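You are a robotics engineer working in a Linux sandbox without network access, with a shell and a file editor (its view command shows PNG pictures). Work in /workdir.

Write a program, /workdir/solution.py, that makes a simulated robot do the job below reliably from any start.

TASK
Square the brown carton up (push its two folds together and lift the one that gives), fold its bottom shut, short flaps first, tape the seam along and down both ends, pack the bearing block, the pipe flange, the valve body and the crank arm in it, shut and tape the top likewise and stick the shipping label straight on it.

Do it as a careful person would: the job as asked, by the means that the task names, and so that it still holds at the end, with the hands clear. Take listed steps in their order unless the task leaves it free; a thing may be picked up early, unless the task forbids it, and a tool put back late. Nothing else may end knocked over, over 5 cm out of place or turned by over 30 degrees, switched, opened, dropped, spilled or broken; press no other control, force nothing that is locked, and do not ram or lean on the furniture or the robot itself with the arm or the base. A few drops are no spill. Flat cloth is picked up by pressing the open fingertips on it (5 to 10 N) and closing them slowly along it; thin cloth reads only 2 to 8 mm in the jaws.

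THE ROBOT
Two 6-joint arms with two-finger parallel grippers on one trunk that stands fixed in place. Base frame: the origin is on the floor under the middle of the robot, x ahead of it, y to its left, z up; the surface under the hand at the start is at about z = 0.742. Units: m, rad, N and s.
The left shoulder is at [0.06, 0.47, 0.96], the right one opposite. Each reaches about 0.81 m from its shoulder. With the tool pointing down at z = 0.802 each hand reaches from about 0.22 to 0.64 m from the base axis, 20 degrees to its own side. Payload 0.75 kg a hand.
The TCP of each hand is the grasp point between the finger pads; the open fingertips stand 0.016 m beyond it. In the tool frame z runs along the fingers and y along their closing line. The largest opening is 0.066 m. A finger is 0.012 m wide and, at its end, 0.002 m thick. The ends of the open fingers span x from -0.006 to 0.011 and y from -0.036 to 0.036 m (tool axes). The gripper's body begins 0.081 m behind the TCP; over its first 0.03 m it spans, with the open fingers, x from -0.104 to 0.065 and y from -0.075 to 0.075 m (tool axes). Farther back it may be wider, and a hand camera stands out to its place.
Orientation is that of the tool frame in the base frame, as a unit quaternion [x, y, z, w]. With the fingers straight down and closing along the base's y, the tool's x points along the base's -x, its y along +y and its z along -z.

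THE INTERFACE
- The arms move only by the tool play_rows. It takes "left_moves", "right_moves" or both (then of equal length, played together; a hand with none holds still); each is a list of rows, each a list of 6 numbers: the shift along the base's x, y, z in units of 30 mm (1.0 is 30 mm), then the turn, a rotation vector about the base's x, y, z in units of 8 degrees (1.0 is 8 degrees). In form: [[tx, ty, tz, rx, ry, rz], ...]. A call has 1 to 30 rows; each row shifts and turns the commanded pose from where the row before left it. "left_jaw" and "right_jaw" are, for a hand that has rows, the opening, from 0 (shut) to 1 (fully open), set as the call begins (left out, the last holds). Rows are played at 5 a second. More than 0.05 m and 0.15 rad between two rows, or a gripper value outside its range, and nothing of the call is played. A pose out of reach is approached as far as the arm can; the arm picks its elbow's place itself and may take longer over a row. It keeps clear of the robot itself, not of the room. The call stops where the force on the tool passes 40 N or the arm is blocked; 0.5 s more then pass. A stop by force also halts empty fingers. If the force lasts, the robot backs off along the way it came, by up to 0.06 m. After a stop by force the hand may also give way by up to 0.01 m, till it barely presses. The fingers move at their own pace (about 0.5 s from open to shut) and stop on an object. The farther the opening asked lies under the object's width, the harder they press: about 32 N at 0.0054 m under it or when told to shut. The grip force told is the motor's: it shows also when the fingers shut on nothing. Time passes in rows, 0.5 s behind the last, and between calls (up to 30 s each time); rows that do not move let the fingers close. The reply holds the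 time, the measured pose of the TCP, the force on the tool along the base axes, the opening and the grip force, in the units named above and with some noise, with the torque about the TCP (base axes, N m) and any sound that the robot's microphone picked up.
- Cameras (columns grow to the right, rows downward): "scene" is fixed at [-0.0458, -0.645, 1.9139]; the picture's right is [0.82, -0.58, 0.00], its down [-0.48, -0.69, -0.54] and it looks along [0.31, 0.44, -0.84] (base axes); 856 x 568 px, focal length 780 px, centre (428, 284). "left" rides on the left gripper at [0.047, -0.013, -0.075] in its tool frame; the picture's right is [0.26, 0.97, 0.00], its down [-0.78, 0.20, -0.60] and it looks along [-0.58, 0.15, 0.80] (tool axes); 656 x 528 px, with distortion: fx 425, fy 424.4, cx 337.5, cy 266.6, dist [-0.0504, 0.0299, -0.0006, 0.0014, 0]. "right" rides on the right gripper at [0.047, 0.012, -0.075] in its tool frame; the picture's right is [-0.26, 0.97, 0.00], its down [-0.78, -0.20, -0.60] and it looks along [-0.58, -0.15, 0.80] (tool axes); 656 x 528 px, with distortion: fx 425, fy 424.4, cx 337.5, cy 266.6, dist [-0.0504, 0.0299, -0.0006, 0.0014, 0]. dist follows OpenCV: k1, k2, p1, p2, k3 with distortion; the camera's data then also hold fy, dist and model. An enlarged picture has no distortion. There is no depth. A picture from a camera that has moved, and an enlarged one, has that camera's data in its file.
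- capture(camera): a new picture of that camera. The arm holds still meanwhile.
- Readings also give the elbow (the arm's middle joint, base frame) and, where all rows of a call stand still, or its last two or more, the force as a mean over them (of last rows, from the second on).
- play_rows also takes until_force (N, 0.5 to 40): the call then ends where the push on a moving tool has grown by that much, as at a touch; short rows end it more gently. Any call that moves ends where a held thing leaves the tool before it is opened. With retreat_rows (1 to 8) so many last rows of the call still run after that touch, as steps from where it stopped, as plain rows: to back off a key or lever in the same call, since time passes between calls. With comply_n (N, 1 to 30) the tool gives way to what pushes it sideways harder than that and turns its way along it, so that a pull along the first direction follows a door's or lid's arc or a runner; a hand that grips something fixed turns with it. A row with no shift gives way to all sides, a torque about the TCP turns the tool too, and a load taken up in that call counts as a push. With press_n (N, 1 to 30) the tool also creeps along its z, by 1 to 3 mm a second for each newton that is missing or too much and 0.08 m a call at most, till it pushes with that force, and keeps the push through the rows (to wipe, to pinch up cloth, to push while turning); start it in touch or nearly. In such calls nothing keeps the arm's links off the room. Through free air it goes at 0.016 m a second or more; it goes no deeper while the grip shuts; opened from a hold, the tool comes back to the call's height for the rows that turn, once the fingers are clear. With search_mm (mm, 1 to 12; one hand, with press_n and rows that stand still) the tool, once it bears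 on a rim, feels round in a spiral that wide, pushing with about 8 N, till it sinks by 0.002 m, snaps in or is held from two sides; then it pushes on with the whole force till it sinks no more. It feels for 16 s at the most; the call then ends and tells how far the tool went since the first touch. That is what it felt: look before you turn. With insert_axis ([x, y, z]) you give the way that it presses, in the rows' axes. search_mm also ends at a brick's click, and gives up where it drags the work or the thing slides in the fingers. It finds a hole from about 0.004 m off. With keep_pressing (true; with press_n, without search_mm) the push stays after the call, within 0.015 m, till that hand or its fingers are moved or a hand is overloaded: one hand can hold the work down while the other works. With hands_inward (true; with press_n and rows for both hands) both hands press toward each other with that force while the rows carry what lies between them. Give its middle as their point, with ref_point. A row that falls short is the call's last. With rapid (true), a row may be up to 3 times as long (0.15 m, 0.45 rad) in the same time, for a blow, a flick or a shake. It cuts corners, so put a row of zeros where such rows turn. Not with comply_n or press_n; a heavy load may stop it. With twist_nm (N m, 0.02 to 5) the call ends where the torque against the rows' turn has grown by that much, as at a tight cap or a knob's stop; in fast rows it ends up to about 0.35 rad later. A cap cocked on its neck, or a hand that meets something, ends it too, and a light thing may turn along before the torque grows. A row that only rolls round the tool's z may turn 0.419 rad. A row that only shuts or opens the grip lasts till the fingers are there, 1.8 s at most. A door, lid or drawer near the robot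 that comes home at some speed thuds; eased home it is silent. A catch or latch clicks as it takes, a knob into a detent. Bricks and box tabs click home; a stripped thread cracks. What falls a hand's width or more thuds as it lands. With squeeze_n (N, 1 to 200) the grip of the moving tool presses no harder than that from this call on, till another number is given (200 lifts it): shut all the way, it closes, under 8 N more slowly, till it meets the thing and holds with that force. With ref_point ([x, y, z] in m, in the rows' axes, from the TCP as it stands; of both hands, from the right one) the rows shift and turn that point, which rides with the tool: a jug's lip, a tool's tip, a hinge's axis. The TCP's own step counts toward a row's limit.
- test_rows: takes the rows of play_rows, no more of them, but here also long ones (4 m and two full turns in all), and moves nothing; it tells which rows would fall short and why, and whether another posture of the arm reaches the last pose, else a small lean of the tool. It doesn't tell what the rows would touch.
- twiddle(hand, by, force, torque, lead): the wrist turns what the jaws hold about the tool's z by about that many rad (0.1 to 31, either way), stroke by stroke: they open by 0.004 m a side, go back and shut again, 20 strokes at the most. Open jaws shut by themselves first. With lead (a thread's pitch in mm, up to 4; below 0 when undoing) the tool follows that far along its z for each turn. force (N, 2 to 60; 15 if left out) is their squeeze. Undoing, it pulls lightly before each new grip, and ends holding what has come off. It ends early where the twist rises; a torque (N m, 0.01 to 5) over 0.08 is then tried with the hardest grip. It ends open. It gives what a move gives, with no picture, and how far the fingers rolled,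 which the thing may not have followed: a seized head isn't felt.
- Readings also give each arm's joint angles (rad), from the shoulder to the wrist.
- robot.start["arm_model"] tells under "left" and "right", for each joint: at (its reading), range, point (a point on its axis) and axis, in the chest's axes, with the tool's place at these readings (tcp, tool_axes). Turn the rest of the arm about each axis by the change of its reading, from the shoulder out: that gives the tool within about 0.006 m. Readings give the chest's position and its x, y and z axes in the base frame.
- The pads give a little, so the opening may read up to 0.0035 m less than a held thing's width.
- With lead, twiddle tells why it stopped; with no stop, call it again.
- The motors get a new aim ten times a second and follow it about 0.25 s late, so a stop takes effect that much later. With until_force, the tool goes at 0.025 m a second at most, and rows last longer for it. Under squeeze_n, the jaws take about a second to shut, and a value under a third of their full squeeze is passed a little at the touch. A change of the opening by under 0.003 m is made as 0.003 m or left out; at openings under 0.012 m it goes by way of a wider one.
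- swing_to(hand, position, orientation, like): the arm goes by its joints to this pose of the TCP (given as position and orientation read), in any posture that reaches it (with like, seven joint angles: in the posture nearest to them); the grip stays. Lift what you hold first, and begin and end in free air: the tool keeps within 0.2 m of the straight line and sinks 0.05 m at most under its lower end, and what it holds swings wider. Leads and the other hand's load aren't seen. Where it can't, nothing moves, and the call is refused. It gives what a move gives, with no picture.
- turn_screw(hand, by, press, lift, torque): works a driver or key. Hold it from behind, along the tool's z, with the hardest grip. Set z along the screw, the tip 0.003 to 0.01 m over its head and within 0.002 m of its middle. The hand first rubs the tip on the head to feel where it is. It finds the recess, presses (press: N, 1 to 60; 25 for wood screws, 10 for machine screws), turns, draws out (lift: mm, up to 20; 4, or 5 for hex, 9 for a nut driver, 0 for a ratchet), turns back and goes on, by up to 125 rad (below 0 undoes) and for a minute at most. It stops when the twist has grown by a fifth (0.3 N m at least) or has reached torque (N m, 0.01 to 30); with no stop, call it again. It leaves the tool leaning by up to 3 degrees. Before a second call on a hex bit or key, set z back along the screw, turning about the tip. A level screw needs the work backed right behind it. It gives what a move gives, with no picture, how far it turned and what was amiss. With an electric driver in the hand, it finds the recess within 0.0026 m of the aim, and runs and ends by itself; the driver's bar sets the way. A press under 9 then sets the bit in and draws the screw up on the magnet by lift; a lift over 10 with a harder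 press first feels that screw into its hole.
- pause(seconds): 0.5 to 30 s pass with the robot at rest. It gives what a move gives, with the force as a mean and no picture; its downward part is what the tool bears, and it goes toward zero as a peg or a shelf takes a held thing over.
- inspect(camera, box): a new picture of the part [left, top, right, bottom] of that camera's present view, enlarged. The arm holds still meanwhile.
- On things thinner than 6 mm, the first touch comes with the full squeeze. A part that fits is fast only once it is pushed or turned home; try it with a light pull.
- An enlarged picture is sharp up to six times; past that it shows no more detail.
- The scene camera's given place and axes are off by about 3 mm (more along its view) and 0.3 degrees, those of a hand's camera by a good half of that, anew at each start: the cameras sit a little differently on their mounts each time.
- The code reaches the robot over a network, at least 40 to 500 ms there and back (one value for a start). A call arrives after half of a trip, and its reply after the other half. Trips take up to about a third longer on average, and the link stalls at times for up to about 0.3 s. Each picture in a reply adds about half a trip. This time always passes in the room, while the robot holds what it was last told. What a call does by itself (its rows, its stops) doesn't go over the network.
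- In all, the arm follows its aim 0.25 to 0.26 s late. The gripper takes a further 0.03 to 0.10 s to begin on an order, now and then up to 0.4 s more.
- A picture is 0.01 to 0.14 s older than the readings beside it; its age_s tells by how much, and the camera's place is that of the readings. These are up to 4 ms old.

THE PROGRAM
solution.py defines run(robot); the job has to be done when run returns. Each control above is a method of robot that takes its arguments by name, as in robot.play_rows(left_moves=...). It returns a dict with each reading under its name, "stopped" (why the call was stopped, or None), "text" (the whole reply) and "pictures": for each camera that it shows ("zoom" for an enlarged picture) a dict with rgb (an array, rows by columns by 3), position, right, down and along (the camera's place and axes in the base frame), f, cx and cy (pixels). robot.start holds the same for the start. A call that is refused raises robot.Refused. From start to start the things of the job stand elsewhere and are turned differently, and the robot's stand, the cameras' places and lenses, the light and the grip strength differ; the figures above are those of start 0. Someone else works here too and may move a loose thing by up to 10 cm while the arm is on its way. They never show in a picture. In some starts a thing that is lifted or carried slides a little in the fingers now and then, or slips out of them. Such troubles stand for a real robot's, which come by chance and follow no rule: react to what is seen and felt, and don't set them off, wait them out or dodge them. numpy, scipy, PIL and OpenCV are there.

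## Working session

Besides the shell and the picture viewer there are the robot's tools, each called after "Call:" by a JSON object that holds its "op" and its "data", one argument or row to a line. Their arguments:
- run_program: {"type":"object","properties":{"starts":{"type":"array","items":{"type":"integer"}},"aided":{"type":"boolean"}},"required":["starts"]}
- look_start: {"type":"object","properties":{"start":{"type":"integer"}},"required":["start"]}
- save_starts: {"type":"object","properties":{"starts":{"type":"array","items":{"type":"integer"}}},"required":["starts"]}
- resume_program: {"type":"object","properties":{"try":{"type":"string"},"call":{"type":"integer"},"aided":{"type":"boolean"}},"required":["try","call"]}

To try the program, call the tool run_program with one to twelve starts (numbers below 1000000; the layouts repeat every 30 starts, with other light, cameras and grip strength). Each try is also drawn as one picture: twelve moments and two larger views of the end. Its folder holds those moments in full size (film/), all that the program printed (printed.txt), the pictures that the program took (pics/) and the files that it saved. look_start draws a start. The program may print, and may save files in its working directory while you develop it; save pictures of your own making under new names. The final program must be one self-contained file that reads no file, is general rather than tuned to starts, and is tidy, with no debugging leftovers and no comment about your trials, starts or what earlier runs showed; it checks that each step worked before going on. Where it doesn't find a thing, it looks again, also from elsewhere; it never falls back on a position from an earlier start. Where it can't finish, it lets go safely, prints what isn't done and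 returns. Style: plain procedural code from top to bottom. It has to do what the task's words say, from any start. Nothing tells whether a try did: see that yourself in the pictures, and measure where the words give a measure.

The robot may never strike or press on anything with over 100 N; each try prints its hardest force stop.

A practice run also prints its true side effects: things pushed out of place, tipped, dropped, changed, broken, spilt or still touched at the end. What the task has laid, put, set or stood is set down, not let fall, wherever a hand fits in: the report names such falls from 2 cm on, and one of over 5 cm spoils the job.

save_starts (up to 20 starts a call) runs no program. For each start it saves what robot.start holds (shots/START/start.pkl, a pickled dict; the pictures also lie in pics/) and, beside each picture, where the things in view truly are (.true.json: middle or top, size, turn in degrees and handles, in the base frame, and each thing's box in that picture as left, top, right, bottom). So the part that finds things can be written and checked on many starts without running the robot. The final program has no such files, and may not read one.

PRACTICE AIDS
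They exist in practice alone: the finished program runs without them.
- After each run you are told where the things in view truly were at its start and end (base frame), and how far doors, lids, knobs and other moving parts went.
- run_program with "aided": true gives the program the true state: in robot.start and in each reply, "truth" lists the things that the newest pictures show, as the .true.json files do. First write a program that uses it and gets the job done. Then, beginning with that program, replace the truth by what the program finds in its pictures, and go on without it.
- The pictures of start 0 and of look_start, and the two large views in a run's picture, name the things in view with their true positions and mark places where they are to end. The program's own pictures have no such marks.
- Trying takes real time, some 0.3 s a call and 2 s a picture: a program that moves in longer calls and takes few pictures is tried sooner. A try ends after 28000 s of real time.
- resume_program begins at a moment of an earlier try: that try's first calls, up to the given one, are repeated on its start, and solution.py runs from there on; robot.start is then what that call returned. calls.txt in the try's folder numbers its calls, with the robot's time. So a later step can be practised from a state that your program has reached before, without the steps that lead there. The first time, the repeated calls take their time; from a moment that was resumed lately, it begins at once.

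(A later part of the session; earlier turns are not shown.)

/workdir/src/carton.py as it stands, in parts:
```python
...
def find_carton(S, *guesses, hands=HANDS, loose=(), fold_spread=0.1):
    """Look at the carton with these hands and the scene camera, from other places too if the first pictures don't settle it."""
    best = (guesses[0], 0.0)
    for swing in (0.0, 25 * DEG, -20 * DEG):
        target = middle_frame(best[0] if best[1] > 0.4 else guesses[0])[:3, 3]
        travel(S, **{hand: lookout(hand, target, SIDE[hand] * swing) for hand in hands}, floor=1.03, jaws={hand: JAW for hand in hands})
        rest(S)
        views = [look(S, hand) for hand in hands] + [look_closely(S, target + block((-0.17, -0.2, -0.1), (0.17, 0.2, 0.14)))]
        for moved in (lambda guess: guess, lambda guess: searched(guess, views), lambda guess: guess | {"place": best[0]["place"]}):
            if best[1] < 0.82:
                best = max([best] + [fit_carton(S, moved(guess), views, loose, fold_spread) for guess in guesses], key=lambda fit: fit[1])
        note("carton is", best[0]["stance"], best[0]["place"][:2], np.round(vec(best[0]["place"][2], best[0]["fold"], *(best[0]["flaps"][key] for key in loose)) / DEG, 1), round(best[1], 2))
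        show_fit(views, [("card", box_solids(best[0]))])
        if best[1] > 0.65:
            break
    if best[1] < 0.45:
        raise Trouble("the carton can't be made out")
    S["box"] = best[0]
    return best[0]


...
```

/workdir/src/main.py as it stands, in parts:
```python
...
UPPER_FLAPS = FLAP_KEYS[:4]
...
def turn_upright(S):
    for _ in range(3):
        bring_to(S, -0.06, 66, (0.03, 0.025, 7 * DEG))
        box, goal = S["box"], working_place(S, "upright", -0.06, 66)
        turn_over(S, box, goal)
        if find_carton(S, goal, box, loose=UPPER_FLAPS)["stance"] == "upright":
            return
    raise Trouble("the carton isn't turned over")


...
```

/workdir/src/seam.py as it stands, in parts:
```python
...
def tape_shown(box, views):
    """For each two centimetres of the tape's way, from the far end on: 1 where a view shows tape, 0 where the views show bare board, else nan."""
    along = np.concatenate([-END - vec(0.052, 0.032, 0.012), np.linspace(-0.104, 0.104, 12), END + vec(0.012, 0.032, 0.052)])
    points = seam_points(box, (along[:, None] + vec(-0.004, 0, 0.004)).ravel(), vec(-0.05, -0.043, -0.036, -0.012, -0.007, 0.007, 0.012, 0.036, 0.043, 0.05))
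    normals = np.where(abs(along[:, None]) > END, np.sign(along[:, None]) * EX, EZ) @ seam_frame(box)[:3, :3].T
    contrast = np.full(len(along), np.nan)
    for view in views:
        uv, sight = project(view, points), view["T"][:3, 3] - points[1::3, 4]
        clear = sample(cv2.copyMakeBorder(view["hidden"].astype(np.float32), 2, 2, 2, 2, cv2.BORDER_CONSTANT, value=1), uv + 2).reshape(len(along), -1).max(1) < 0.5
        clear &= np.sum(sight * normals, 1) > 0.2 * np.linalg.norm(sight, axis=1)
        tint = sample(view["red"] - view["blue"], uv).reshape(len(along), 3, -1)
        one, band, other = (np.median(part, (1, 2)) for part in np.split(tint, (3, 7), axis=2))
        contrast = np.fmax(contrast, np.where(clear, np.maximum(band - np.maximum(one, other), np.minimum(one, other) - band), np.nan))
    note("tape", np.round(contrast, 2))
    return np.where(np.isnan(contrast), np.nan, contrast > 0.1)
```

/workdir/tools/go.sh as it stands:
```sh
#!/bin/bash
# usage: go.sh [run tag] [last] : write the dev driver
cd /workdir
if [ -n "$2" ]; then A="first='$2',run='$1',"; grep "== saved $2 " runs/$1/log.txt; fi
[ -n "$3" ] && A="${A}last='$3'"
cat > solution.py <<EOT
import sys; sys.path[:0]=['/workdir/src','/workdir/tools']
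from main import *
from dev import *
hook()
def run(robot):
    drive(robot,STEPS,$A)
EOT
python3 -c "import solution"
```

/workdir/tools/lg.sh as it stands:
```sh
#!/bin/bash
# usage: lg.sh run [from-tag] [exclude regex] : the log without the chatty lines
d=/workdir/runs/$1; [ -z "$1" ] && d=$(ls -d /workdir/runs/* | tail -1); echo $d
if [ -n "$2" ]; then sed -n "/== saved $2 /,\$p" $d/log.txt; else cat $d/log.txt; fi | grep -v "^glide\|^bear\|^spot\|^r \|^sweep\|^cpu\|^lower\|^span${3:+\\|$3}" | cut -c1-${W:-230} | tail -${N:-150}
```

View /tmp/m.png

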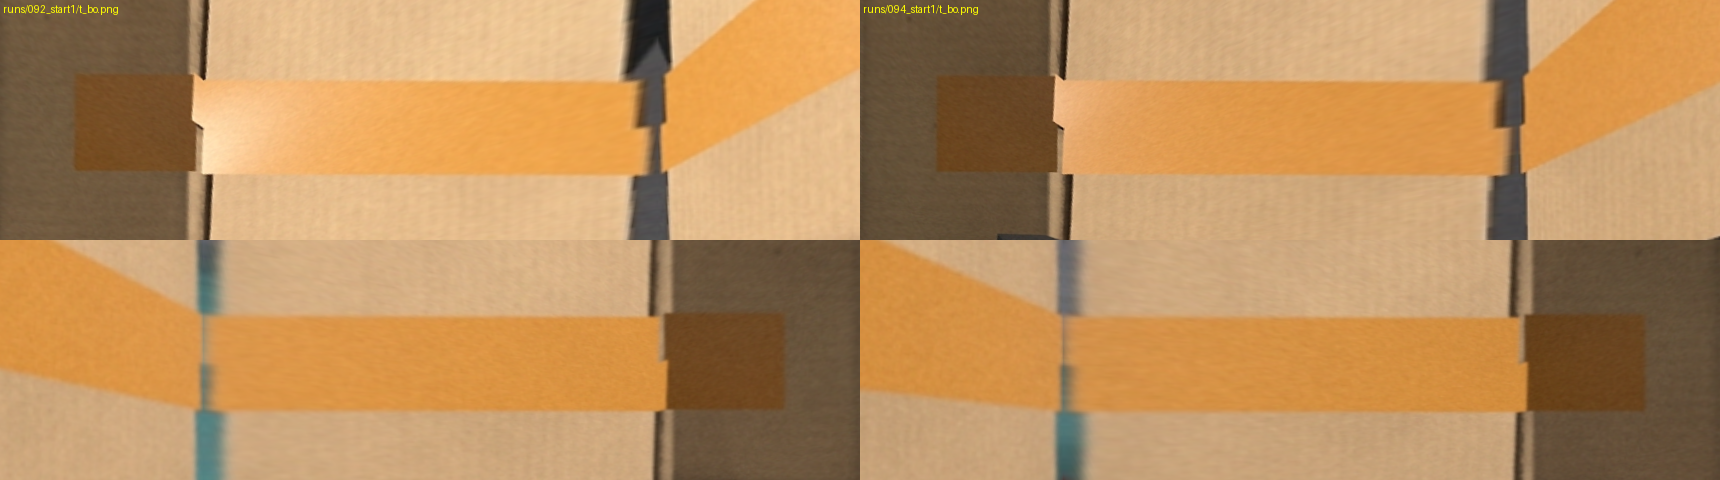

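```bash
cd /workdir; python3 - <<'E'
s=open('src/seam.py').read()
s=s.replace("np.where(clear, np.maximum(band - np.maximum(one, other), np.minimum(one, other) - band), np.nan))","np.where(clear, band - np.maximum(one, other), np.nan))")
s=s.replace("contrast > 0.1)","contrast > 0.18)")
open('src/seam.py','w').write(s)
s=open('src/carton.py').read()
s=s.replace("""    S["box"] = best[0]
    return best[0]""","""    S["box"], S["views"] = best[0], views
    return best[0]""")
open('src/carton.py','w').write(s)
s=open('src/main.py').read()
s=s.replace("""        if find_carton(S, goal, box, loose=UPPER_FLAPS)["stance"] == "upright":
            return
""","""        unturned = box | {"place": find_carton(S, goal, loose=UPPER_FLAPS)["place"]}
        if np.nansum(tape_shown(unturned, S["views"])[3:-3]) < 6:
            return
        S["box"] = unturned
""")
open('src/main.py','w').write(s)
E
cat src/flaps.py src/parts.py; tools/go.sh 095_start1 placed packed; sed -i "s/first='placed',run='095_start1',last='packed')/first='placed',run='095_start1',last='packed') /; s/drive(robot,STEPS,/drive(robot,[('placed',0)]+STEPS[6:],/" solution.py; cat solution.py
```

```text
from things import *

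# ---------------------------------------------------------------- folding the upper flaps of the standing carton

LONG_FLAP = {"left": "back", "right": "front"}
CREASE_MOMENT = {"left": 0.20, "right": 0.20, "front": 0.29, "back": 0.29}
SPRING_BACK, OVERBENT = 57 * DEG, 143
HOLD_OPENING, HOLD_PLACE, HOLD_FORCE = 0.036, -0.064, 14.0


def crease(box, wall, angle=0.0):
    """Frame on an upper flap's crease: x along it, -y out to the flap's tip, z out of its inner face."""
    return front_frame(box) @ flap_frame(wall_frames(box["fold"]), wall, -1, angle)


def flap_angle(box, wall):
    return box["flaps"].get((wall, -1), 0.0) / DEG


def with_flaps(box, degrees, *walls):
    return box | {"flaps": box["flaps"] | {(wall, -1): degrees * DEG for wall in walls}}


def solids_without(box, *walls):
    keep = [3 * k + n for k, wall in enumerate(WALLS) for n in range(3) if n != 1 or wall not in walls]
    return box_solids(box)[keep]


def room_for(T, others, opening=0.0):
    return clearance(at(T, hand_solids(opening)), others)


def over_carton(box, ahead, aside, twist):
    """Tool axes with the fingers down and the wrist leant to the carton's far end and to its left; untwisted, the jaws close across it."""
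    return rz(box["place"][2] - np.pi / 2) @ rot((-aside, ahead, 0)) @ rz(twist) @ axes(-EZ, EY)


def bending_step(box, wall, R, face, degrees, out, along=0.0, off=0.0, opening=0.0):
    """The pose at which the fingers just touch a flap's outer (-1) or inner (1) face, and the push that holds it at that angle.

    Open jaws straddle the flap and bear on it with their hind finger."""
    frame = crease(box, wall, degrees * DEG)
    hind = face * np.sign(R[:, 1] @ crease(box, wall)[:3, 2])
    T = tip_pose(at(frame, (along, -out, 0)) - hind * opening / 2 * R[:, 1], R)
    ends = at(inv(frame) @ T, hand_solids(opening)[[int(hind < 0)] if opening else [0, 1]])
    points = (ends[:, ::2, None] + np.linspace(0, 1, 25)[:, None] * (ends[:, 1::2] - ends[:, ::2])[:, :, None]).reshape(-1, 3)
    touch = min(points[points[:, 1] > -FLAP], key=lambda p: face * p[2])
    bent = np.clip(-face * (degrees - flap_angle(box, wall)) * DEG / SPRING_BACK, 0, 1)
    away = (BOARD / 2 - face * touch[2]) * frame[:3, 2] + off * crease(box, wall, max(degrees, 0) * DEG)[:3, 2]
    return shifted(T, face * away), face * frame[:3, 2] * CREASE_MOMENT[wall] * bent / touch[1]


def remembering(make):
    """The same function of an array, keeping its last result."""
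    last = {}

    def made(x):
        if last.get("x") is not x:
            last.update(x=x, result=make(x))
        return last["result"]
    return made


def come_to_flaps(S, steps, jaws, up):
    """Both hands come down from above to their first steps."""
    above = {hand: eased(hand, shifted(steps[hand][0][0], up * EZ)) for hand in HANDS}
    travel(S, **above, floor=at(above["right"], TIP)[2], jaws=jaws)
    settle(S, *HANDS, within=0.005, tries=1)
    peek(S, "above")
    move(S, *(steps[hand][0][0] for hand in HANDS), step=0.02)
    settle(S, *HANDS)
    peek(S, "start")


def short_flap_steps(box, x, marks):
    """Both hands' steps for their leans and twists, first and last, and their place on the flaps."""
    steps = {}
    for hand, (first, last) in zip(HANDS, x[:12].reshape(2, 2, 3)):
        steps[hand] = [bending_step(box, hand, over_carton(box, *(first + np.clip((a - 60) / 80, 0, 1) * (last - first))), -1, a, x[13], SIDE[hand] * x[12], off)
                       for a, off in marks]
    return steps


def plan_short_flaps(box):
    others, angles = solids_without(box, "left", "right"), (0, 50, 80, 110, OVERBENT)
    poses = remembering(lambda x: {hand: [T for T, _ in steps] for hand, steps in short_flap_steps(box, x, [(a, 0.0) for a in angles]).items()})

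    def gripping(x):
        normals = np.abs([crease(box, hand, angles[k] * DEG)[:3, 2] @ poses(x)[hand][k][:3, :3] for hand in HANDS for k in (2, 4)])
        return [(x[13] - 0.03) / 0.004, (0.05 - x[13]) / 0.004, (0.6 - normals[:, 0].max()) / 0.1, (0.85 - normals[:, 1].max()) / 0.08,
                (0.6 - np.abs(np.diff(x[:12].reshape(2, 2, 3), axis=1)).max()) / 0.1]

    starts = [np.append(vec(*turns) * DEG, (along, 0.035)) for *turns, along in (
        (-25, 9, 288, 0, 13, 265, 3, 3, 274, -2, 14, 273, 0.034), (-28, 5, 92, -1, -7, 92, -8, -10, 91, 0, -8, 86, -0.011),
        (-25, 1, 248, 0, -3, 271, 8, -17, 67, -1, -9, 88, 0.022), (-23, 0, 274, 1, 3, 269, 4, -19, 289, 0, -6, 269, 0.037))]
    x, score = climb(starts, [0.06, 0.06, 0.12] * 4 + [0.006, 0.002], gripping, lambda x: [ease(hand, poses(x)[hand])[0] / 0.5 for hand in HANDS],
                     lambda x: [room_for(T, others) / 0.008 for hand in HANDS for T in poses(x)[hand][2:]],
                     lambda x: [room_for(A, at(B, hand_solids(0.0))) / 0.015 for A, B in zip(poses(x)["left"][1:], poses(x)["right"][1:])])
    note("short plan", score, x[:12] / DEG, x[12:])
    return x


def fold_short_flaps(S, box):
    """The hands fold a short flap each, against one another, and bend it far in, since it springs back."""
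    x, first = plan_short_flaps(box), min(flap_angle(box, hand) for hand in HANDS)
    steps = short_flap_steps(box, x, [(first, 0.018), (first, 0.003)] + [(a, 0.0) for a in range(OVERBENT, int(first) + 5, -11)[::-1]] + [(OVERBENT, 0.0)] * 3)
    come_to_flaps(S, steps, {hand: 0.0 for hand in HANDS}, 0.085)
    bear_along(S, {hand: steps[hand][1:] for hand in HANDS})
    peek(S, "bent")
    rest(S, 10)
    note("reached", [at(inv(crease(box, hand)), tip(S, hand)) for hand in HANDS])
    steps = short_flap_steps(with_flaps(box, 85, *HANDS), x, [(125, 0.0), (108, 0.0), (90, 0.002), (75, 0.01)])
    bear_along(S, steps, most=0.0)
    move(S, *(shifted(S["aim"][hand], 0.10 * EZ) for hand in HANDS), step=0.02)
    peek(S, "free")


def left_flap_step(box, x, degrees, out=FLAP - HOLD_OPENING / 2, off=0.0):
    """The left jaws straddle their flap, so that they end with a finger on each long flap."""
    return bending_step(box, "back", over_carton(box, x[0], 0, x[1]), -1, degrees, out - min(degrees, 0) / 5000, -HOLD_PLACE, off, HOLD_OPENING)


def right_flap_step(box, x, degrees, off=0.0):
    return bending_step(box, "front", over_carton(box, *x[2:5]), -1, degrees, x[5] - min(degrees, 0) / 3000, HOLD_PLACE + x[6], off * (1.3 - min(degrees, 0) / 30))


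def plan_long_flaps(box):
    poses = remembering(lambda x: {"left": [left_flap_step(box, x, *mark)[0] for mark in ((flap_angle(box, "back"), 0.025, 0.01), (10, 0.025), (60,), (90,))],
                                   "right": [right_flap_step(box, x, *mark)[0] for mark in ((flap_angle(box, "front"), 0.01), (60,), (90,), (90,))]})
    starts = [np.append(vec(-45, left, 10, -40, right) * DEG, (0.04, 0.004)) for left in (0, 180) for right in range(0, 360, 45)]
    x, score = climb(starts, (0, 0, 0.08, 0.08, 0.15, 0.002, 0.003),
                     lambda x: [(x[5] - 0.034) / 0.006, (0.014 - abs(x[6])) / 0.007, (0.62 - abs(poses(x)["right"][-1][2, 0])) / 0.1, (0.95 - np.hypot(*x[2:4])) / 0.1],
                     lambda x: [ease(hand, poses(x)[hand])[0] / 0.5 for hand in HANDS],
                     lambda x: [room_for(A, at(B, hand_solids(0.0)), HOLD_OPENING) / 0.012 for A, B in zip(poses(x)["left"][1:], poses(x)["right"][1:])])
    note("long plan", score, x[:5] / DEG, x[5:])
    return x


def angles_up_to(first, last):
    return np.linspace(first, last, max(2, int((last - first) / 11)) + 1)[1:]


def fold_long_flaps(S, box):
    """The right hand folds its flap against the left one, low on the other flap; then it holds the carton down, and the left hand folds and holds both."""
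    x, left, right = plan_long_flaps(box), flap_angle(box, "back"), flap_angle(box, "front")
    steps = {"left": [left_flap_step(box, x, left, 0.025, off) for off in (0.011, 0.001)], "right": [right_flap_step(box, x, right, off) for off in (0.011, 0.001)]}
    stops = [left_flap_step(box, x, degrees, 0.025) for degrees in np.arange(left, max(left, 0) + 15)]
    for degrees in (*angles_up_to(right, 90), 90):
        steps["right"].append(right_flap_step(box, x, degrees))
        steps["left"].append(next((stop for stop in stops if np.hypot(*stop[1][:2]) >= 0.8 * np.hypot(*steps["right"][-1][1][:2])), stops[-1]))
    come_to_flaps(S, steps, {"left": HOLD_OPENING, "right": 0.0}, 0.085)
    bear_along(S, {hand: steps[hand][1:] for hand in HANDS}, most=4.0)
    S["push"] = {"left": np.zeros(3), "right": -HOLD_FORCE * EZ}
    move(S, [left_flap_step(box, x, left, *mark)[0] for mark in ((0.025, 0.004), (FLAP - HOLD_OPENING / 2, 0.004))], S["aim"]["right"], step=0.008)
    peek(S, "right down")
    bear_along(S, {"left": [left_flap_step(box, x, degrees) for degrees in (*angles_up_to(left, 90), 90)]}, most=4.0)
    S["push"] = {"left": -HOLD_FORCE * EZ, "right": np.zeros(3)}
    move(S, [S["aim"]["left"]] * 3, S["aim"]["right"])
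    go(S, "right", shifted(S["aim"]["right"], 0.06 * EZ - 0.04 * S["aim"]["right"][:3, 2]), step=0.015)
    note("held", lag(S, "left") * 1000)
    peek(S, "held")


def splaying_steps(box, x, shares):
    steps = {}
    for hand, turn in zip(HANDS, x.reshape(2, 3)):
        first = flap_angle(box, LONG_FLAP[hand])
        steps[hand] = [bending_step(box, LONG_FLAP[hand], over_carton(box, *turn), 1, first - share * (80 + first), 0.054, off=off) for share, off in shares]
    return steps


def splay_long_flaps(S, box):
    """Bend the long flaps outward, to make room for the hand."""
    poses = remembering(lambda x: {hand: [T for T, _ in steps] for hand, steps in splaying_steps(box, x, [(0, 0.01), (1, 0.0)]).items()})
    starts = [vec(0, 10, left, 0, -10, right) * DEG for left in (90, -90) for right in (90, -90)]
    x, score = climb(starts, [0.06, 0.06, 0.12] * 2, lambda x: [ease(hand, poses(x)[hand])[0] / 0.5 for hand in HANDS],
                     lambda x: [room_for(poses(x)[hand][0], solids_without(box, "front", "back")) / 0.01 for hand in HANDS],
                     lambda x: room_for(poses(x)["left"][0], at(poses(x)["right"][0], hand_solids(0.0))) / 0.02)
    note("splay plan", score, x / DEG)
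    steps = splaying_steps(box, x, [(0, 0.01)] + [(share, 0.0) for share in np.linspace(0, 1, 7)] + [(1, 0.0)])
    come_to_flaps(S, steps, {hand: 0.0 for hand in HANDS}, 0.055)
    bear_along(S, {hand: steps[hand][1:] for hand in HANDS}, most=3.0)
    peek(S, "splayed")
    S["push"] = {hand: np.zeros(3) for hand in HANDS}
    move(S, *([steps[hand][5][0], steps[hand][3][0], shifted(steps[hand][1][0], 0.06 * EZ)] for hand in HANDS), step=0.015)
    peek(S, "free")
from flaps import *

# ---------------------------------------------------------------- packing

FLOOR_Z = MAT_Z + 2 * BOARD
# For each part: where the fingertips take it, its width there, whether it is round there, and its quarter of the floor.
HOLDS = {"bearing block": (vec(0, 0, 0.011), 0.041, False, vec(-1, -1)), "pipe flange": (vec(0, 0, 0.014), 0.029, True, vec(1, 1)),
         "valve body": (vec(0, 0, 0.015), 0.036, False, vec(-1, 1)), "crank arm": (vec(-0.0305, 0, 0.008), 0.029, True, vec(1, -1))}


def floor_frame(box):
    """Frame on the carton's floor: x along it, away from the robot, and z up."""
    return pose((*box["place"][:2], FLOOR_Z), rz(box["place"][2] - np.pi / 2))


def packing_poses(name, box, x):
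    """The tool in the part's frame and the part in the carton, for a twist and pitch of the grip and a place, turn and tilt."""
    twist, pitch, u, v, turn, *tilt = x
    grip = tip_pose(HOLDS[name][0], rz(twist) @ ry(pitch) @ axes(-EZ, EY))
    placed = pose((u, v, 0), rot((*tilt, 0)) @ rz(turn))
    return grip, floor_frame(box) @ shifted(placed, -EZ * at(placed, SHAPES[name]["solids"])[..., 2].min())


def plan_packing(S, name, box):
    hand, (_, size, round_, quarter), solids = SHAPES[name]["hand"], HOLDS[name], SHAPES[name]["solids"]
    lying_at, carton = S["things"][name], box_solids(box)
    inside = np.concatenate([carton[np.ptp(carton[..., 2], axis=1) > 0.02]] + [S["solids"][other] for other in S["packed"]])
    beside = np.concatenate([obstacles(S, name), carton])

    def in_quarter(x):
        corners = at(inv(floor_frame(box)) @ packing_poses(name, box, x)[1], solids).reshape(-1, 3)[:, :2] * quarter
        return np.concatenate([(corners.min(0) + 0.003) / 0.006, (vec(LENGTH, WIDTH) / 2 - corners.max(0)) / 0.008,
                               [(26 * DEG - abs(x[1])) / 0.1, (16 * DEG - np.hypot(*x[5:])) / 0.07]])

    def within_reach(x):
        grip, placed = packing_poses(name, box, x)
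        return [ease(hand, [lying_at @ grip])[0] / 0.5, ease(hand, [placed @ grip, shifted(placed @ grip, 0.11 * EZ)])[0] / 0.45]

    def room(x):
        grip, placed = packing_poses(name, box, x)
        return [room_for(placed @ grip, inside, size + 0.008) / 0.007, clearance(at(placed, solids), inside) / 0.007,
                room_for(lying_at @ grip, beside, size + 0.02) / 0.006]

    starts = [vec(twist, 0, *(quarter * (0.046, 0.031)), turn, 0.15 * quarter[1], 0) for turn in (0, np.pi)
              for twist in np.arange(0, 360, 30 if round_ else 180) * DEG]
    x, score = climb(starts, (0.15 * round_, 0.08, 0.004, 0.003, 0.08, 0.05, 0.05), in_quarter, within_reach, room)
    note("pack plan", name, score, x[:2] / DEG, x[2:4], x[4:] / DEG, in_quarter(x), within_reach(x), room(x))
    return packing_poses(name, box, x) + (score,)


def holds(S, hand, size):
    return -0.007 < width(S, hand) - size < 0.004


def take_part(S, name, grip):
    """Close the jaws on a part and lift it. Returns whether it is held."""
    hand, size, T = SHAPES[name]["hand"], HOLDS[name][1], S["things"][name] @ grip
    travel(S, **{hand: shifted(T, 0.06 * EZ)}, floor=0.84, jaws={hand: size + 0.02})
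    go(S, hand, shifted(T, 0.035 * EZ), step=0.015)
    settle(S, hand)
    go(S, hand, T, step=0.012)
    settle(S, hand, tries=2)
    note("at part", lag(S, hand) * 1000, set_jaw(S, hand, 0.0, 5))
    S["load"][hand] = (TIP, 1.5)
    go(S, hand, shifted(T, 0.05 * EZ), step=0.012)
    note("lifted", lag(S, hand) * 1000, width(S, hand))
    return holds(S, hand, size)


def put_part(S, name, T):
    """Lower the held part into the carton till it stands, and let go."""
    hand, size = SHAPES[name]["hand"], HOLDS[name][1]
    above = eased(hand, shifted(T, 0.205 * EZ))
    if travel(S, **{hand: above}, floor=0.97):
        return
    settle(S, hand, within=0.004, tries=1)
    for height, step in ((0.11, 0.025), (0.045, 0.02), (0.010, 0.012)):
        if go(S, hand, shifted(T, height * EZ), step=step):
            break
        note("lower", height, lag(S, hand) * 1000)
        settle(S, hand, tries=2)
    else:
        feel(S, hand, -EZ, 0.02, step=0.003, behind=0.003)
    note("set down", (tool(S, hand)[:3, 3] - T[:3, 3]) * 1000, lag(S, hand) * 1000, width(S, hand))
    peek(S, "down")
    S["load"][hand] = (TIP, 0.0)
    set_jaw(S, hand, size + 0.008)
    go(S, hand, shifted(T, 0.03 * EZ), step=0.01)
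    go(S, hand, [shifted(T, 0.11 * EZ), above])


def seen_in_carton(S, name):
    hand, middle = SHAPES[name]["hand"], floor_frame(S["box"])[:3, 3]
    target = at(floor_frame(S["box"]), (*HOLDS[name][3] * (0.046, 0.031), 0.02))
    travel(S, **{hand: overhead(hand, target, 0.33)}, floor=0.96, jaws={hand: JAW})
    rest(S)
    return spot(S, look(S, hand), name, middle, 0.12, FLOOR_Z)


def pack(S, name):
    hand = SHAPES[name]["hand"]
    for _ in range(4):
        travel(S, **{other_hand(hand): parked(other_hand(hand))}, floor=0.98)
        find_thing(S, name, 0.24)
        grip, placed, _ = plan_packing(S, name, S["box"])
        if not take_part(S, name, grip):
            set_jaw(S, hand, JAW)
            continue
        put_part(S, name, placed @ grip)
        frame = seen_in_carton(S, name)
        if frame is not None:
            note("packed", name, (frame[:3, 3] - placed[:3, 3]) * 1000)
            remember(S, name, frame)
            S["packed"].append(name)
            return
    raise Trouble("the %s isn't packed" % name)
== saved placed call 368 t 621.8
import sys; sys.path[:0]=['/workdir/src','/workdir/tools']
from main import *
from dev import *
hook()
def run(robot):
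    drive(robot,[('placed',0)]+STEPS[6:],first='placed',run='095_start1',last='packed') 
```

Call:
{"op": "resume_program", "data": {
  "try": "095_start1",
  "call": 368,
  "aided": true
}}

```text
start 1: the program ran to its end; ended at 960 s after 214 calls; force stops 0; side effects: none; picture: runs/097_start1/film.png
truly, at the start (base frame, m): brown carton middle [0.473, 0.07, 0.744], turned -94.0 degrees; bearing block middle [0.339, 0.483, 0.754], turned -94.0 degrees; brown carton inside top [0.428, 0.073, 0.82], turned -94.0 degrees; pipe flange middle [0.317, -0.331, 0.756], turned 78.0 degrees; valve body middle [0.346, 0.31, 0.757], turned 95.0 degrees; crank arm middle [0.289, -0.498, 0.752], turned 91.0 degrees; shipping label middle [0.474, 0.306, 0.815], turned -95.0 degrees; brown carton back bottom flap middle [0.373, -0.073, 0.753], turned to 0.0 degrees (shut 90.0, open 0.0); brown carton back wall middle [0.462, -0.08, 0.753], turned to 178.0 degrees (shut 90.0, open 0.0); brown carton front bottom flap middle [0.384, 0.076, 0.744], turned to 0.0 degrees (shut 90.0, open 0.0); brown carton back top flap middle [0.55, -0.086, 0.753], turned to 0.0 degrees (shut 90.0, open 0.0); label feeder middle [0.5, 0.304, 0.777], turned -95.0 degrees; brown carton left bottom flap middle [0.39, 0.111, 0.75], turned to 0.0 degrees (shut 90.0, open 0.0); brown carton left wall middle [0.475, 0.105, 0.75], turned to 2.0 degrees (shut 90.0, open 0.0); brown carton front top flap middle [0.561, 0.063, 0.744], turned to 0.0 degrees (shut 90.0, open 0.0); brown carton left top flap middle [0.56, 0.099, 0.75], turned to 0.0 degrees (shut 90.0, open 0.0)
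truly, at the end (base frame, m): brown carton middle [0.383, 0.045, 0.794], turned -25.0 degrees; bearing block middle [0.296, -0.034, 0.763], turned -25.0 degrees; brown carton inside top [0.35, -0.024, 0.75], turned -25.0 degrees; pipe flange middle [0.405, -0.025, 0.765], turned 153.0 degrees; valve body middle [0.327, 0.016, 0.766], turned -25.0 degrees; crank arm middle [0.384, -0.079, 0.761], turned -29.0 degrees; shipping label middle [0.474, 0.306, 0.815], turned -95.0 degrees; brown carton back top flap middle [0.312, -0.119, 0.874], turned to -41.8 degrees (shut 90.0, open 0.0); brown carton left top flap middle [0.251, 0.022, 0.879], turned to 0.0 degrees (shut 90.0, open 0.0); brown carton front top flap middle [0.394, 0.07, 0.872], turned to -44.3 degrees (shut 90.0, open 0.0); brown carton left wall middle [0.251, 0.022, 0.794], turned to 87.6 degrees (shut 90.0, open 0.0); brown carton back wall middle [0.323, -0.096, 0.794], turned to 92.4 degrees (shut 90.0, open 0.0); brown carton right top flap middle [0.454, -0.073, 0.879], turned to -0.0 degrees (shut 90.0, open 0.0); brown carton left bottom flap middle [0.287, 0.007, 0.747], turned to 89.7 degrees (shut 90.0, open 0.0); brown carton back bottom flap middle [0.339, -0.062, 0.744], turned to 89.9 degrees (shut 90.0, open 0.0); brown carton front bottom flap middle [0.366, 0.011, 0.744], turned to 90.0 degrees (shut 90.0, open 0.0)
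truly, parts that move: brown carton back bottom flap turns from 90 (shut) to 0 (open) degrees: 0 at the start, 0 to 89.9 on the way, 89.9 at the end; brown carton back wall turns from 90 (shut) to 0 (open) degrees: 178 at the start, 92.3 to 178 on the way, 92.4 at the end; brown carton front bottom flap turns from 90 (shut) to 0 (open) degrees: 0 at the start, 0 to 90.3 on the way, 90 at the end; brown carton back top flap turns from 90 (shut) to 0 (open) degrees: 0 at the start, -79.6 to 0.7 on the way, -41.8 at the end; brown carton left bottom flap turns from 90 (shut) to 0 (open) degrees: 0 at the start, 0 to 90 on the way, 89.7 at the end; brown carton left wall turns from 90 (shut) to 0 (open) degrees: 2 at the start, 2 to 87.7 on the way, 87.6 at the end; brown carton front top flap turns from 90 (shut) to 0 (open) degrees: 0 at the start, -84.7 to 1 on the way, -44.3 at the end; brown carton left top flap turns from 90 (shut) to 0 (open) degrees: 0 at the start, 0 to 0 on the way, 0 at the end
```

```bash
cd /workdir; tools/lg.sh | cut -c1-190
```

```text
/workdir/runs/097_start1
turn over 1 left [-0.7719, 1.0]
turn over 1 right [1.0, 0.3204]
turn over -1 left [0.7438, 1.0]
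turn over -1 right [1.0, 0.526]
held [0.394, 0.008, 0.868] 156.0 90 fbf=90.3 ftf=1 kbf=89.9 kw=92.4 lbf=90 lw=87.7 rbf=93.1 rw=87.7
down [0.391, 0.01, 0.794] -25.0 90 fbf=90.2 kbf=89.7 kw=92.4 lbf=89.9 lw=87.6 rbf=90.4 rw=87.6
carton is upright [0.3602, -0.0641] [65.1, 92.2, -12.6, 1.6, 1.0, 0.4] 0.85
tape [nan, nan, nan, -0.01, -0.01, -0.01, -0.03, -0.01, -0.01, -0.01, -0.02, 0.02, 0.08, 0.01, -0.1, nan, nan, nan]
== saved over call 399 t 670.9
shift [1.0, 1.0]
held [0.39, 0.01, 0.795] -25.0 90 fbf=90.2 kbf=89.7 kw=92.4 lbf=89.9 rbf=90.4 rw=87.6
down [0.389, 0.051, 0.794] -27.0 90 fbf=90.2 kbf=89.7 kw=92.4 lbf=89.9 rbf=90.3 rw=87.6
carton is upright [0.3563, -0.0222] [63.7, 92.2] 0.86
splay plan 1.1905 [3.1348, 27.2745, 91.14, 3.4851, -20.9045, -74.6382]
above [0.389, 0.051, 0.794] -27.0 90 fbf=90.2 kbf=89.7 kw=92.4 lw=87.6 rw=87.6
start [0.385, 0.044, 0.794] -27.0 90 fbf=90.2 kbf=89.7 kw=92.4 lw=87.6 rw=87.6
splayed [0.385, 0.046, 0.795] -26.0 90 fbf=90.1 ftf=-84.7 kbf=89.7 ktf=-79.6 kw=92.4 rbf=90.1 rw=87.6
free [0.383, 0.046, 0.794] -25.0 90 fbf=90.1 ftf=-44.5 kbf=89.7 ktf=-41.8 kw=92.4 lw=87.6 rw=87.6
carton is upright [0.3516, -0.0281] [65.1, 92.3, -40.6, 1.0, -44.6, 1.1] 0.88
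== saved open call 442 t 733.0
pack plan bearing block 0.953 [0.0, 4.8368] [-0.0478, -0.0303] [1.3006, -11.2403, 2.4156] [1.3278, 1.087, 2.4621, 2.9636, 3.6937, 1.1228] [1.9838, 1.4261] [1.0229, 2.6344, 10.8193]
at part [-0.586, -0.0521, -0.5467, 3.7056, -0.6476, -0.4489] 0.0403
lifted [-2.0451, 1.0226, 0.5764, 2.5851, 2.971, 12.3116] 0.0403
set down [-1.0818, -0.6908, -0.1412] [1.0818, 0.6908, -4.8588, 0.8424, -5.6067, 0.8747] 0.0401
down [0.383, 0.045, 0.795] -25.0 90 fbf=90.1 kbf=89.7 ktf=-41.8 kw=92.4 lbf=89.7 lw=87.6 rbf=90.1 rw=87.6
packed bearing block [-2.555, -1.0663, -6.0153]
carton is upright [0.3515, -0.0282] [65.0, 92.3, -41.7, 0.8, -43.0, 1.1] 0.88
pack plan valve body 0.8481 [0.0, 0.2094] [-0.0462, 0.0312] [0.2921, 9.2222, 4.7135] [1.8164, 1.7861, 3.5429, 3.2186, 4.5013, 1.407] [1.9782, 1.0964] [0.8586, 2.8066, 1.7681]
at part [-1.1151, 0.3835, 0.4737, 4.677, -0.3797, 5.4707] 0.0356
lifted [-1.1502, -0.5137, 0.983, -1.5188, 5.4389, 6.6479] 0.0355
set down [-0.6173, -1.9251, -2.6414] [0.6173, 1.9251, -5.3586, 0.0656, 4.8882, 1.2309] 0.0355
down [0.383, 0.046, 0.794] -25.0 90 fbf=90.1 ftf=-44.5 kbf=89.8 kw=92.4 lbf=89.7 lw=87.6 rbf=90.1 rw=87.6
packed valve body [1.1479, -5.6906, -4.833]
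carton is upright [0.3516, -0.0281] [65.1, 92.2, -40.6, 0.8, -43.7, 0.4] 0.86
pack plan pipe flange 1.0232 [182.5866, 1.4542] [0.0476, 0.0274] [-3.5885, 9.2204, -5.376] [1.9092, 1.1589, 2.9912, 3.1701, 4.284, 1.3281] [1.991, 2.2023] [1.0698, 2.166, 5.0044]
at part [-0.2107, 1.1322, 0.7957, 3.8043, -0.9645, -0.4695] 0.0299
lifted [-1.0987, -0.4286, -0.9926, -0.946, 4.9699, -3.1968] 0.0299
set down [1.4863, -0.8276, -0.0966] [-1.4863, 0.8276, -4.9034, -2.0451, 0.2595, 3.6945] 0.0299
down [0.383, 0.046, 0.794] -25.0 90 fbf=90 ftf=-44.4 kbf=89.8 kw=92.4 lbf=89.7 lw=87.6 rbf=89.7 rw=87.6
packed pipe flange [-2.8384, -3.7228, -5.304]
carton is upright [0.3516, -0.0282] [65.1, 92.2, -40.8, 0.9, -43.6, -1.9] 0.88
pack plan crank arm 1.0214 [173.0468, 5.8977] [0.0506, -0.0317] [3.7082, -11.0812, 3.7681] [1.4701, 2.8939, 1.5978, 3.3815, 3.5085, 1.071] [1.9643, 2.0342] [1.1374, 1.8361, 15.5694]
at part [0.8492, -0.3726, 0.0263, 1.6823, -5.771, 4.3029] 0.0286
lifted [-1.7568, 1.5613, 0.4333, 7.9779, -0.5076, 0.6513] 0.0286
set down [-1.3145, 1.3211, -5.2421] [1.3145, -1.3211, -2.7579, -3.3047, 0.8468, 1.5686] 0.0281
down [0.383, 0.046, 0.794] -25.0 90 fbf=90 kbf=89.9 ktf=-41.6 kw=92.4 lbf=89.7 lw=87.6 rbf=89.7 rw=87.6
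packed crank arm [-1.268, -4.0944, -5.3661]
carton is upright [0.3514, -0.0284] [65.1, 92.2, -41.2, 1.0, -43.5, 1.1] 0.88
== saved packed call 582 t 958.9
```

```bash
cd /workdir
tools/go.sh 097_start1 packed label; cat src/label.py
```

```text
== saved packed call 582 t 958.9
from seam import *

# ---------------------------------------------------------------- the label

LABEL_SIZE, LABEL_TOP, LABEL_BITE, LABEL_PITCH = vec(0.114, 0.076), 0.075, 0.014, 20 * DEG
LABEL_FREE = LABEL_SIZE[0] - LABEL_BITE


def pinch_frame(flat, pitch=LABEL_PITCH):
    """Frame between the pads where they pinch a flat label's near end: x along the label, which slopes down there."""
    return flat @ pose((LABEL_BITE - LABEL_SIZE[0] / 2, 0, 0), ry(pitch))


def label_goal(box):
    """The label lies along the seam on the carton's left half."""
    return seam_frame(box) @ pose((0, -0.034, 0), rz(np.pi))


def hanging_label(bend):
    """The outline of the label in the frame of its pinch, as its own weight bends it."""
    angles = bend * (1 - np.linspace(0.9, 0.1, 5) ** 3)
    spine = np.vstack([-LABEL_BITE * EX, np.zeros(3), np.cumsum(np.column_stack([np.cos(angles), 0 * angles, -np.sin(angles)]), 0) * LABEL_FREE / 5])
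    corners = np.vstack([spine - LABEL_SIZE[1] / 2 * EY, spine[::-1] + LABEL_SIZE[1] / 2 * EY])
    return np.stack([corners, np.roll(corners, -1, 0)], 1)


def take_label(S, goal):
    """Pinch the end that stands out from the feeder and peel the label off. Returns the tool in the frame of the pinch."""
    flat = shifted(find_thing(S, "label", 0.28), LABEL_TOP * EZ)
    grips = [tip_pose(np.zeros(3), rz(yaw * DEG) @ axes(EX, roll * EZ)) for yaw in (0, 10, 20, -10, 30) for roll in (1, -1)]
    grip, score = best_of(grips, lambda grip: ease("left", [pinch_frame(flat) @ grip, pinch_frame(goal) @ grip])[0] / 0.6,
                          lambda grip: room_for(shifted(pinch_frame(flat) @ grip, -0.03 * flat[:3, 0]), np.concatenate([box_solids(S["box"]), ROBOT_TRUNK]), 0.03) / 0.015)
    note("label grip", score, grip[:3, 2], grip[:3, 1])
    T, back = pinch_frame(flat) @ grip, -flat[:3, 0]
    travel(S, left=shifted(T, 0.04 * back + 0.06 * EZ), floor=0.86, jaws={"left": 0.03})
    go(S, "left", shifted(T, 0.03 * back))
    settle(S, "left")
    go(S, "left", T, step=0.008)
    settle(S, "left", within=0.0012)
    peek(S, "open")
    set_jaw(S, "left", 0.0, 5)
    go(S, "left", [shifted(T, 0.01 * EZ + 0.003 * back), shifted(T, 0.04 * EZ + 0.005 * back)], step=0.006)
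    go(S, "left", shifted(T, 0.14 * EZ + 0.01 * back), step=0.02)
    return grip


def fit_label(S, grip, goal):
    """Look at the hanging label with the other hand. Returns the tool in the frame of the pinch and the label's bend, or None."""
    def model(x):
        return [("pale", at(tool(S, "left") @ inv(grip) @ pose(x[:3], rz(x[3])), hanging_label(x[4])))]

    target = at(tool(S, "left") @ inv(grip), 0.045 * EX)
    for swing in (0.0, 40 * DEG):
        travel(S, right=overhead("right", target, 0.28, swing), floor=goal[2, 3] + 0.16, jaws={"right": JAW})
        rest(S, 1.0)
        view = look(S, "right")
        fits = [fit_outlines(S, model, vec(0, 0, 0, yaw, 22 * DEG), (0.005, 0.005, 0.002, 0.15, 0.1), [view], (30, 20, 12, 8, 5, 4), 4) for yaw in (0, -0.25, 0.25)]
        x, _, counts = max(fits, key=lambda fit: fit[2][0, 1])
        note("label fit", x[:3] * 1000, x[3:] / DEG, counts)
        show_fit([view], model(x))
        if counts[0, 1] > max(0.5 * counts[0, 0], 30):
            return inv(pose((*x[:2], 0), rz(x[3]))) @ grip, x[4]
    return None


def lay_label(S, goal, grip, bend):
    """The hanging end tacks first; the hand draws back as it sinks, so that the label lies down without a fold."""
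    ahead, _, up = ry(LABEL_PITCH) @ hanging_label(bend)[6, 0]
    poses = [shifted(pinch_frame(goal) @ grip, height * EZ + (LABEL_FREE - ahead) * min(1.0, height / -up) ** 2 * goal[:3, 0])
             for height in (0.015 - up, *np.linspace(-up, 0.010, 7))]
    go(S, "left", poses[0], step=0.01)
    settle(S, "left", within=0.0012)
    go(S, "left", poses[1:], step=0.006)
    peek(S, "laid")


def let_go_of_label(S, goal):
    """The right fingertips hold the label down while the left ones draw out from under it."""
    poses = [goal @ tip_pose(np.zeros(3), leaning(tilt * DEG, towards * DEG, closing * DEG)) for tilt in (15, 25) for towards in (120, 150, 90) for closing in range(0, 360, 45)]
    T = best_of(poses, lambda T: ease("right", [T])[0] / 0.6, lambda T: room_for(T, at(S["aim"]["left"], hand_solids(0.02))) / 0.02)[0]
    travel(S, right=shifted(T, 0.05 * EZ), floor=goal[2, 3] + 0.05, jaws={"right": 0.0})
    go(S, "right", shifted(T, 0.01 * EZ))
    settle(S, "right")
    S["push"]["right"] = -6 * EZ
    go(S, "right", [T] * 3, step=0.003)
    set_jaw(S, "left", 0.008, 4)
    start = S["aim"]["left"]
    go(S, "left", shifted(start, -0.026 * goal[:3, 0]), step=0.004)
    S["push"]["right"] = np.zeros(3)
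    move(S, [shifted(start, -0.04 * goal[:3, 0] + 0.02 * EZ), shifted(start, -0.05 * goal[:3, 0] + 0.12 * EZ)], shifted(T, 0.03 * EZ), step=0.015)
    travel(S, left=parked("left"), floor=0.95)


def press_label(S, goal):
    """Dab the label down all over with the two fingertips."""
    def spots(R):
        return [goal @ tip_pose(along * EX, R) for along in np.linspace(-0.05, 0.05, 8)]

    turns = [ry(tilt * DEG) @ axes(-EZ, sense * EY) for tilt in (0, -12, 12, -24) for sense in (1, -1)]
    hand, R = best_of([(hand, R) for R in turns for hand in ("right", "left")], lambda way: ease(way[0], [shifted(T, 0.012 * EZ) for T in spots(way[1])[::7]])[0] / 0.5)[0]
    note("dab", hand, R[:, 2])
    travel(S, **{hand: shifted(spots(R)[0], 0.04 * EZ), other_hand(hand): parked(other_hand(hand))}, floor=goal[2, 3] + 0.04)
    for way, opening in ((1, 0.0), (-1, 0.028), (1, 0.056)):
        go(S, hand, shifted(spots(R)[::way][0], 0.012 * EZ), jaw=opening)
        settle(S, hand)
        for T in spots(R)[::way]:
            S["push"][hand] = np.zeros(3)
            go(S, hand, [shifted(S["aim"][hand], (T[2, 3] + 0.010 - S["aim"][hand][2, 3]) * EZ)] * 2 + [shifted(T, 0.010 * EZ), shifted(T, 0.004 * EZ)])
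            S["push"][hand] = -7 * EZ
            go(S, hand, [T] * 2)
        S["push"][hand] = np.zeros(3)
        go(S, hand, shifted(T, 0.012 * EZ), step=0.004)
    go(S, hand, shifted(T, 0.06 * EZ), jaw=JAW)


def seen_label(S, goal):
    """How far the label on the carton lies from its goal: along, across and in turn; or None."""
    travel(S, right=overhead("right", goal[:3, 3], 0.26), left=parked("left"), floor=goal[2, 3] + 0.06, jaws={"right": JAW})
    rest(S)
    frame = spot(S, look(S, "right"), "label", goal[:3, 3], 0.08, goal[2, 3] - LABEL_TOP)
    if frame is None:
        return None
    return vec(*(inv(goal) @ frame)[:2, 3], wrap(2 * bearing_of((inv(goal) @ frame)[:3, 0])) / 2)


def stick_label(S):
    for _ in range(3):
        grip = take_label(S, label_goal(S["box"]))
        goal = label_goal(find_carton(S, S["box"], hands=["right"]))
        travel(S, left=shifted(pinch_frame(goal) @ grip, 0.10 * EZ + 0.02 * goal[:3, 0]), floor=goal[2, 3] + 0.08)
        settle(S, "left")
        found = fit_label(S, grip, goal)
        if found is not None:
            break
    else:
        raise Trouble("the label doesn't stay in the hand")
    lay_label(S, goal, *found)
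    let_go_of_label(S, goal)
    press_label(S, goal)
    off = seen_label(S, label_goal(find_carton(S, S["box"])))
    note("label off", off)
    if off is None or abs(off[2]) > 5 * DEG:
        raise Trouble("the label isn't straight on the carton")
```

Call:
{"op": "resume_program", "data": {
  "try": "097_start1",
  "call": 582,
  "aided": true
}}

```text
start 1: the program ran to its end; ended at 1433 s after 300 calls; force stops 1, the hardest at 40 N; side effects: none; picture: runs/098_start1/film.png
truly, at the start (base frame, m): brown carton middle [0.473, 0.07, 0.744], turned -94.0 degrees; bearing block middle [0.339, 0.483, 0.754], turned -94.0 degrees; brown carton inside top [0.428, 0.073, 0.82], turned -94.0 degrees; pipe flange middle [0.317, -0.331, 0.756], turned 78.0 degrees; valve body middle [0.346, 0.31, 0.757], turned 95.0 degrees; crank arm middle [0.289, -0.498, 0.752], turned 91.0 degrees; shipping label middle [0.474, 0.306, 0.815], turned -95.0 degrees; brown carton back bottom flap middle [0.373, -0.073, 0.753], turned to 0.0 degrees (shut 90.0, open 0.0); brown carton back wall middle [0.462, -0.08, 0.753], turned to 178.0 degrees (shut 90.0, open 0.0); brown carton front bottom flap middle [0.384, 0.076, 0.744], turned to 0.0 degrees (shut 90.0, open 0.0); brown carton back top flap middle [0.55, -0.086, 0.753], turned to 0.0 degrees (shut 90.0, open 0.0); label feeder middle [0.5, 0.304, 0.777], turned -95.0 degrees; brown carton left bottom flap middle [0.39, 0.111, 0.75], turned to 0.0 degrees (shut 90.0, open 0.0); brown carton left wall middle [0.475, 0.105, 0.75], turned to 2.0 degrees (shut 90.0, open 0.0); brown carton front top flap middle [0.561, 0.063, 0.744], turned to 0.0 degrees (shut 90.0, open 0.0); brown carton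 left top flap middle [0.56, 0.099, 0.75], turned to 0.0 degrees (shut 90.0, open 0.0)
truly, at the end (base frame, m): brown carton middle [0.385, 0.034, 0.794], turned -20.0 degrees; shipping label middle [0.373, -0.007, 0.847], turned -110.0 degrees; brown carton back top flap middle [0.351, -0.076, 0.845], turned to 89.7 degrees (shut 90.0, open 0.0); brown carton front top flap middle [0.372, -0.002, 0.845], turned to 90.3 degrees (shut 90.0, open 0.0); brown carton left top flap middle [0.293, -0.013, 0.841], turned to 90.0 degrees (shut 90.0, open 0.0); brown carton right top flap middle [0.431, -0.065, 0.841], turned to 90.0 degrees (shut 90.0, open 0.0); brown carton back wall middle [0.338, -0.112, 0.794], turned to 92.3 degrees (shut 90.0, open 0.0); brown carton left wall middle [0.256, -0.001, 0.794], turned to 87.7 degrees (shut 90.0, open 0.0); brown carton right wall middle [0.467, -0.077, 0.794], turned to 87.7 degrees (shut 90.0, open 0.0); brown carton left bottom flap middle [0.293, -0.013, 0.747], turned to 89.7 degrees (shut 90.0, open 0.0); brown carton front bottom flap middle [0.372, -0.002, 0.744], turned to 90.0 degrees (shut 90.0, open 0.0); label feeder middle [0.5, 0.304, 0.777], turned -95.0 degrees; leaflet middle [0.736, 0.086, 0.873], turned -75.0 degrees
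truly, parts that move: brown carton back bottom flap turns from 90 (shut) to 0 (open) degrees: 0 at the start, 0 to 90 on the way, 90 at the end; brown carton back wall turns from 90 (shut) to 0 (open) degrees: 178 at the start, 92.3 to 178 on the way, 92.3 at the end; brown carton front bottom flap turns from 90 (shut) to 0 (open) degrees: 0 at the start, 0 to 90.3 on the way, 90 at the end; brown carton back top flap turns from 90 (shut) to 0 (open) degrees: 0 at the start, -79.6 to 90.3 on the way, 89.7 at the end; brown carton left bottom flap turns from 90 (shut) to 0 (open) degrees: 0 at the start, 0 to 90 on the way, 89.7 at the end; brown carton left wall turns from 90 (shut) to 0 (open) degrees: 2 at the start, 2 to 87.7 on the way, 87.7 at the end; brown carton front top flap turns from 90 (shut) to 0 (open) degrees: 0 at the start, -84.7 to 90.3 on the way, 90.3 at the end; brown carton left top flap turns from 90 (shut) to 0 (open) degrees: 0 at the start, 0 to 138.6 on the way, 90 at the end
```

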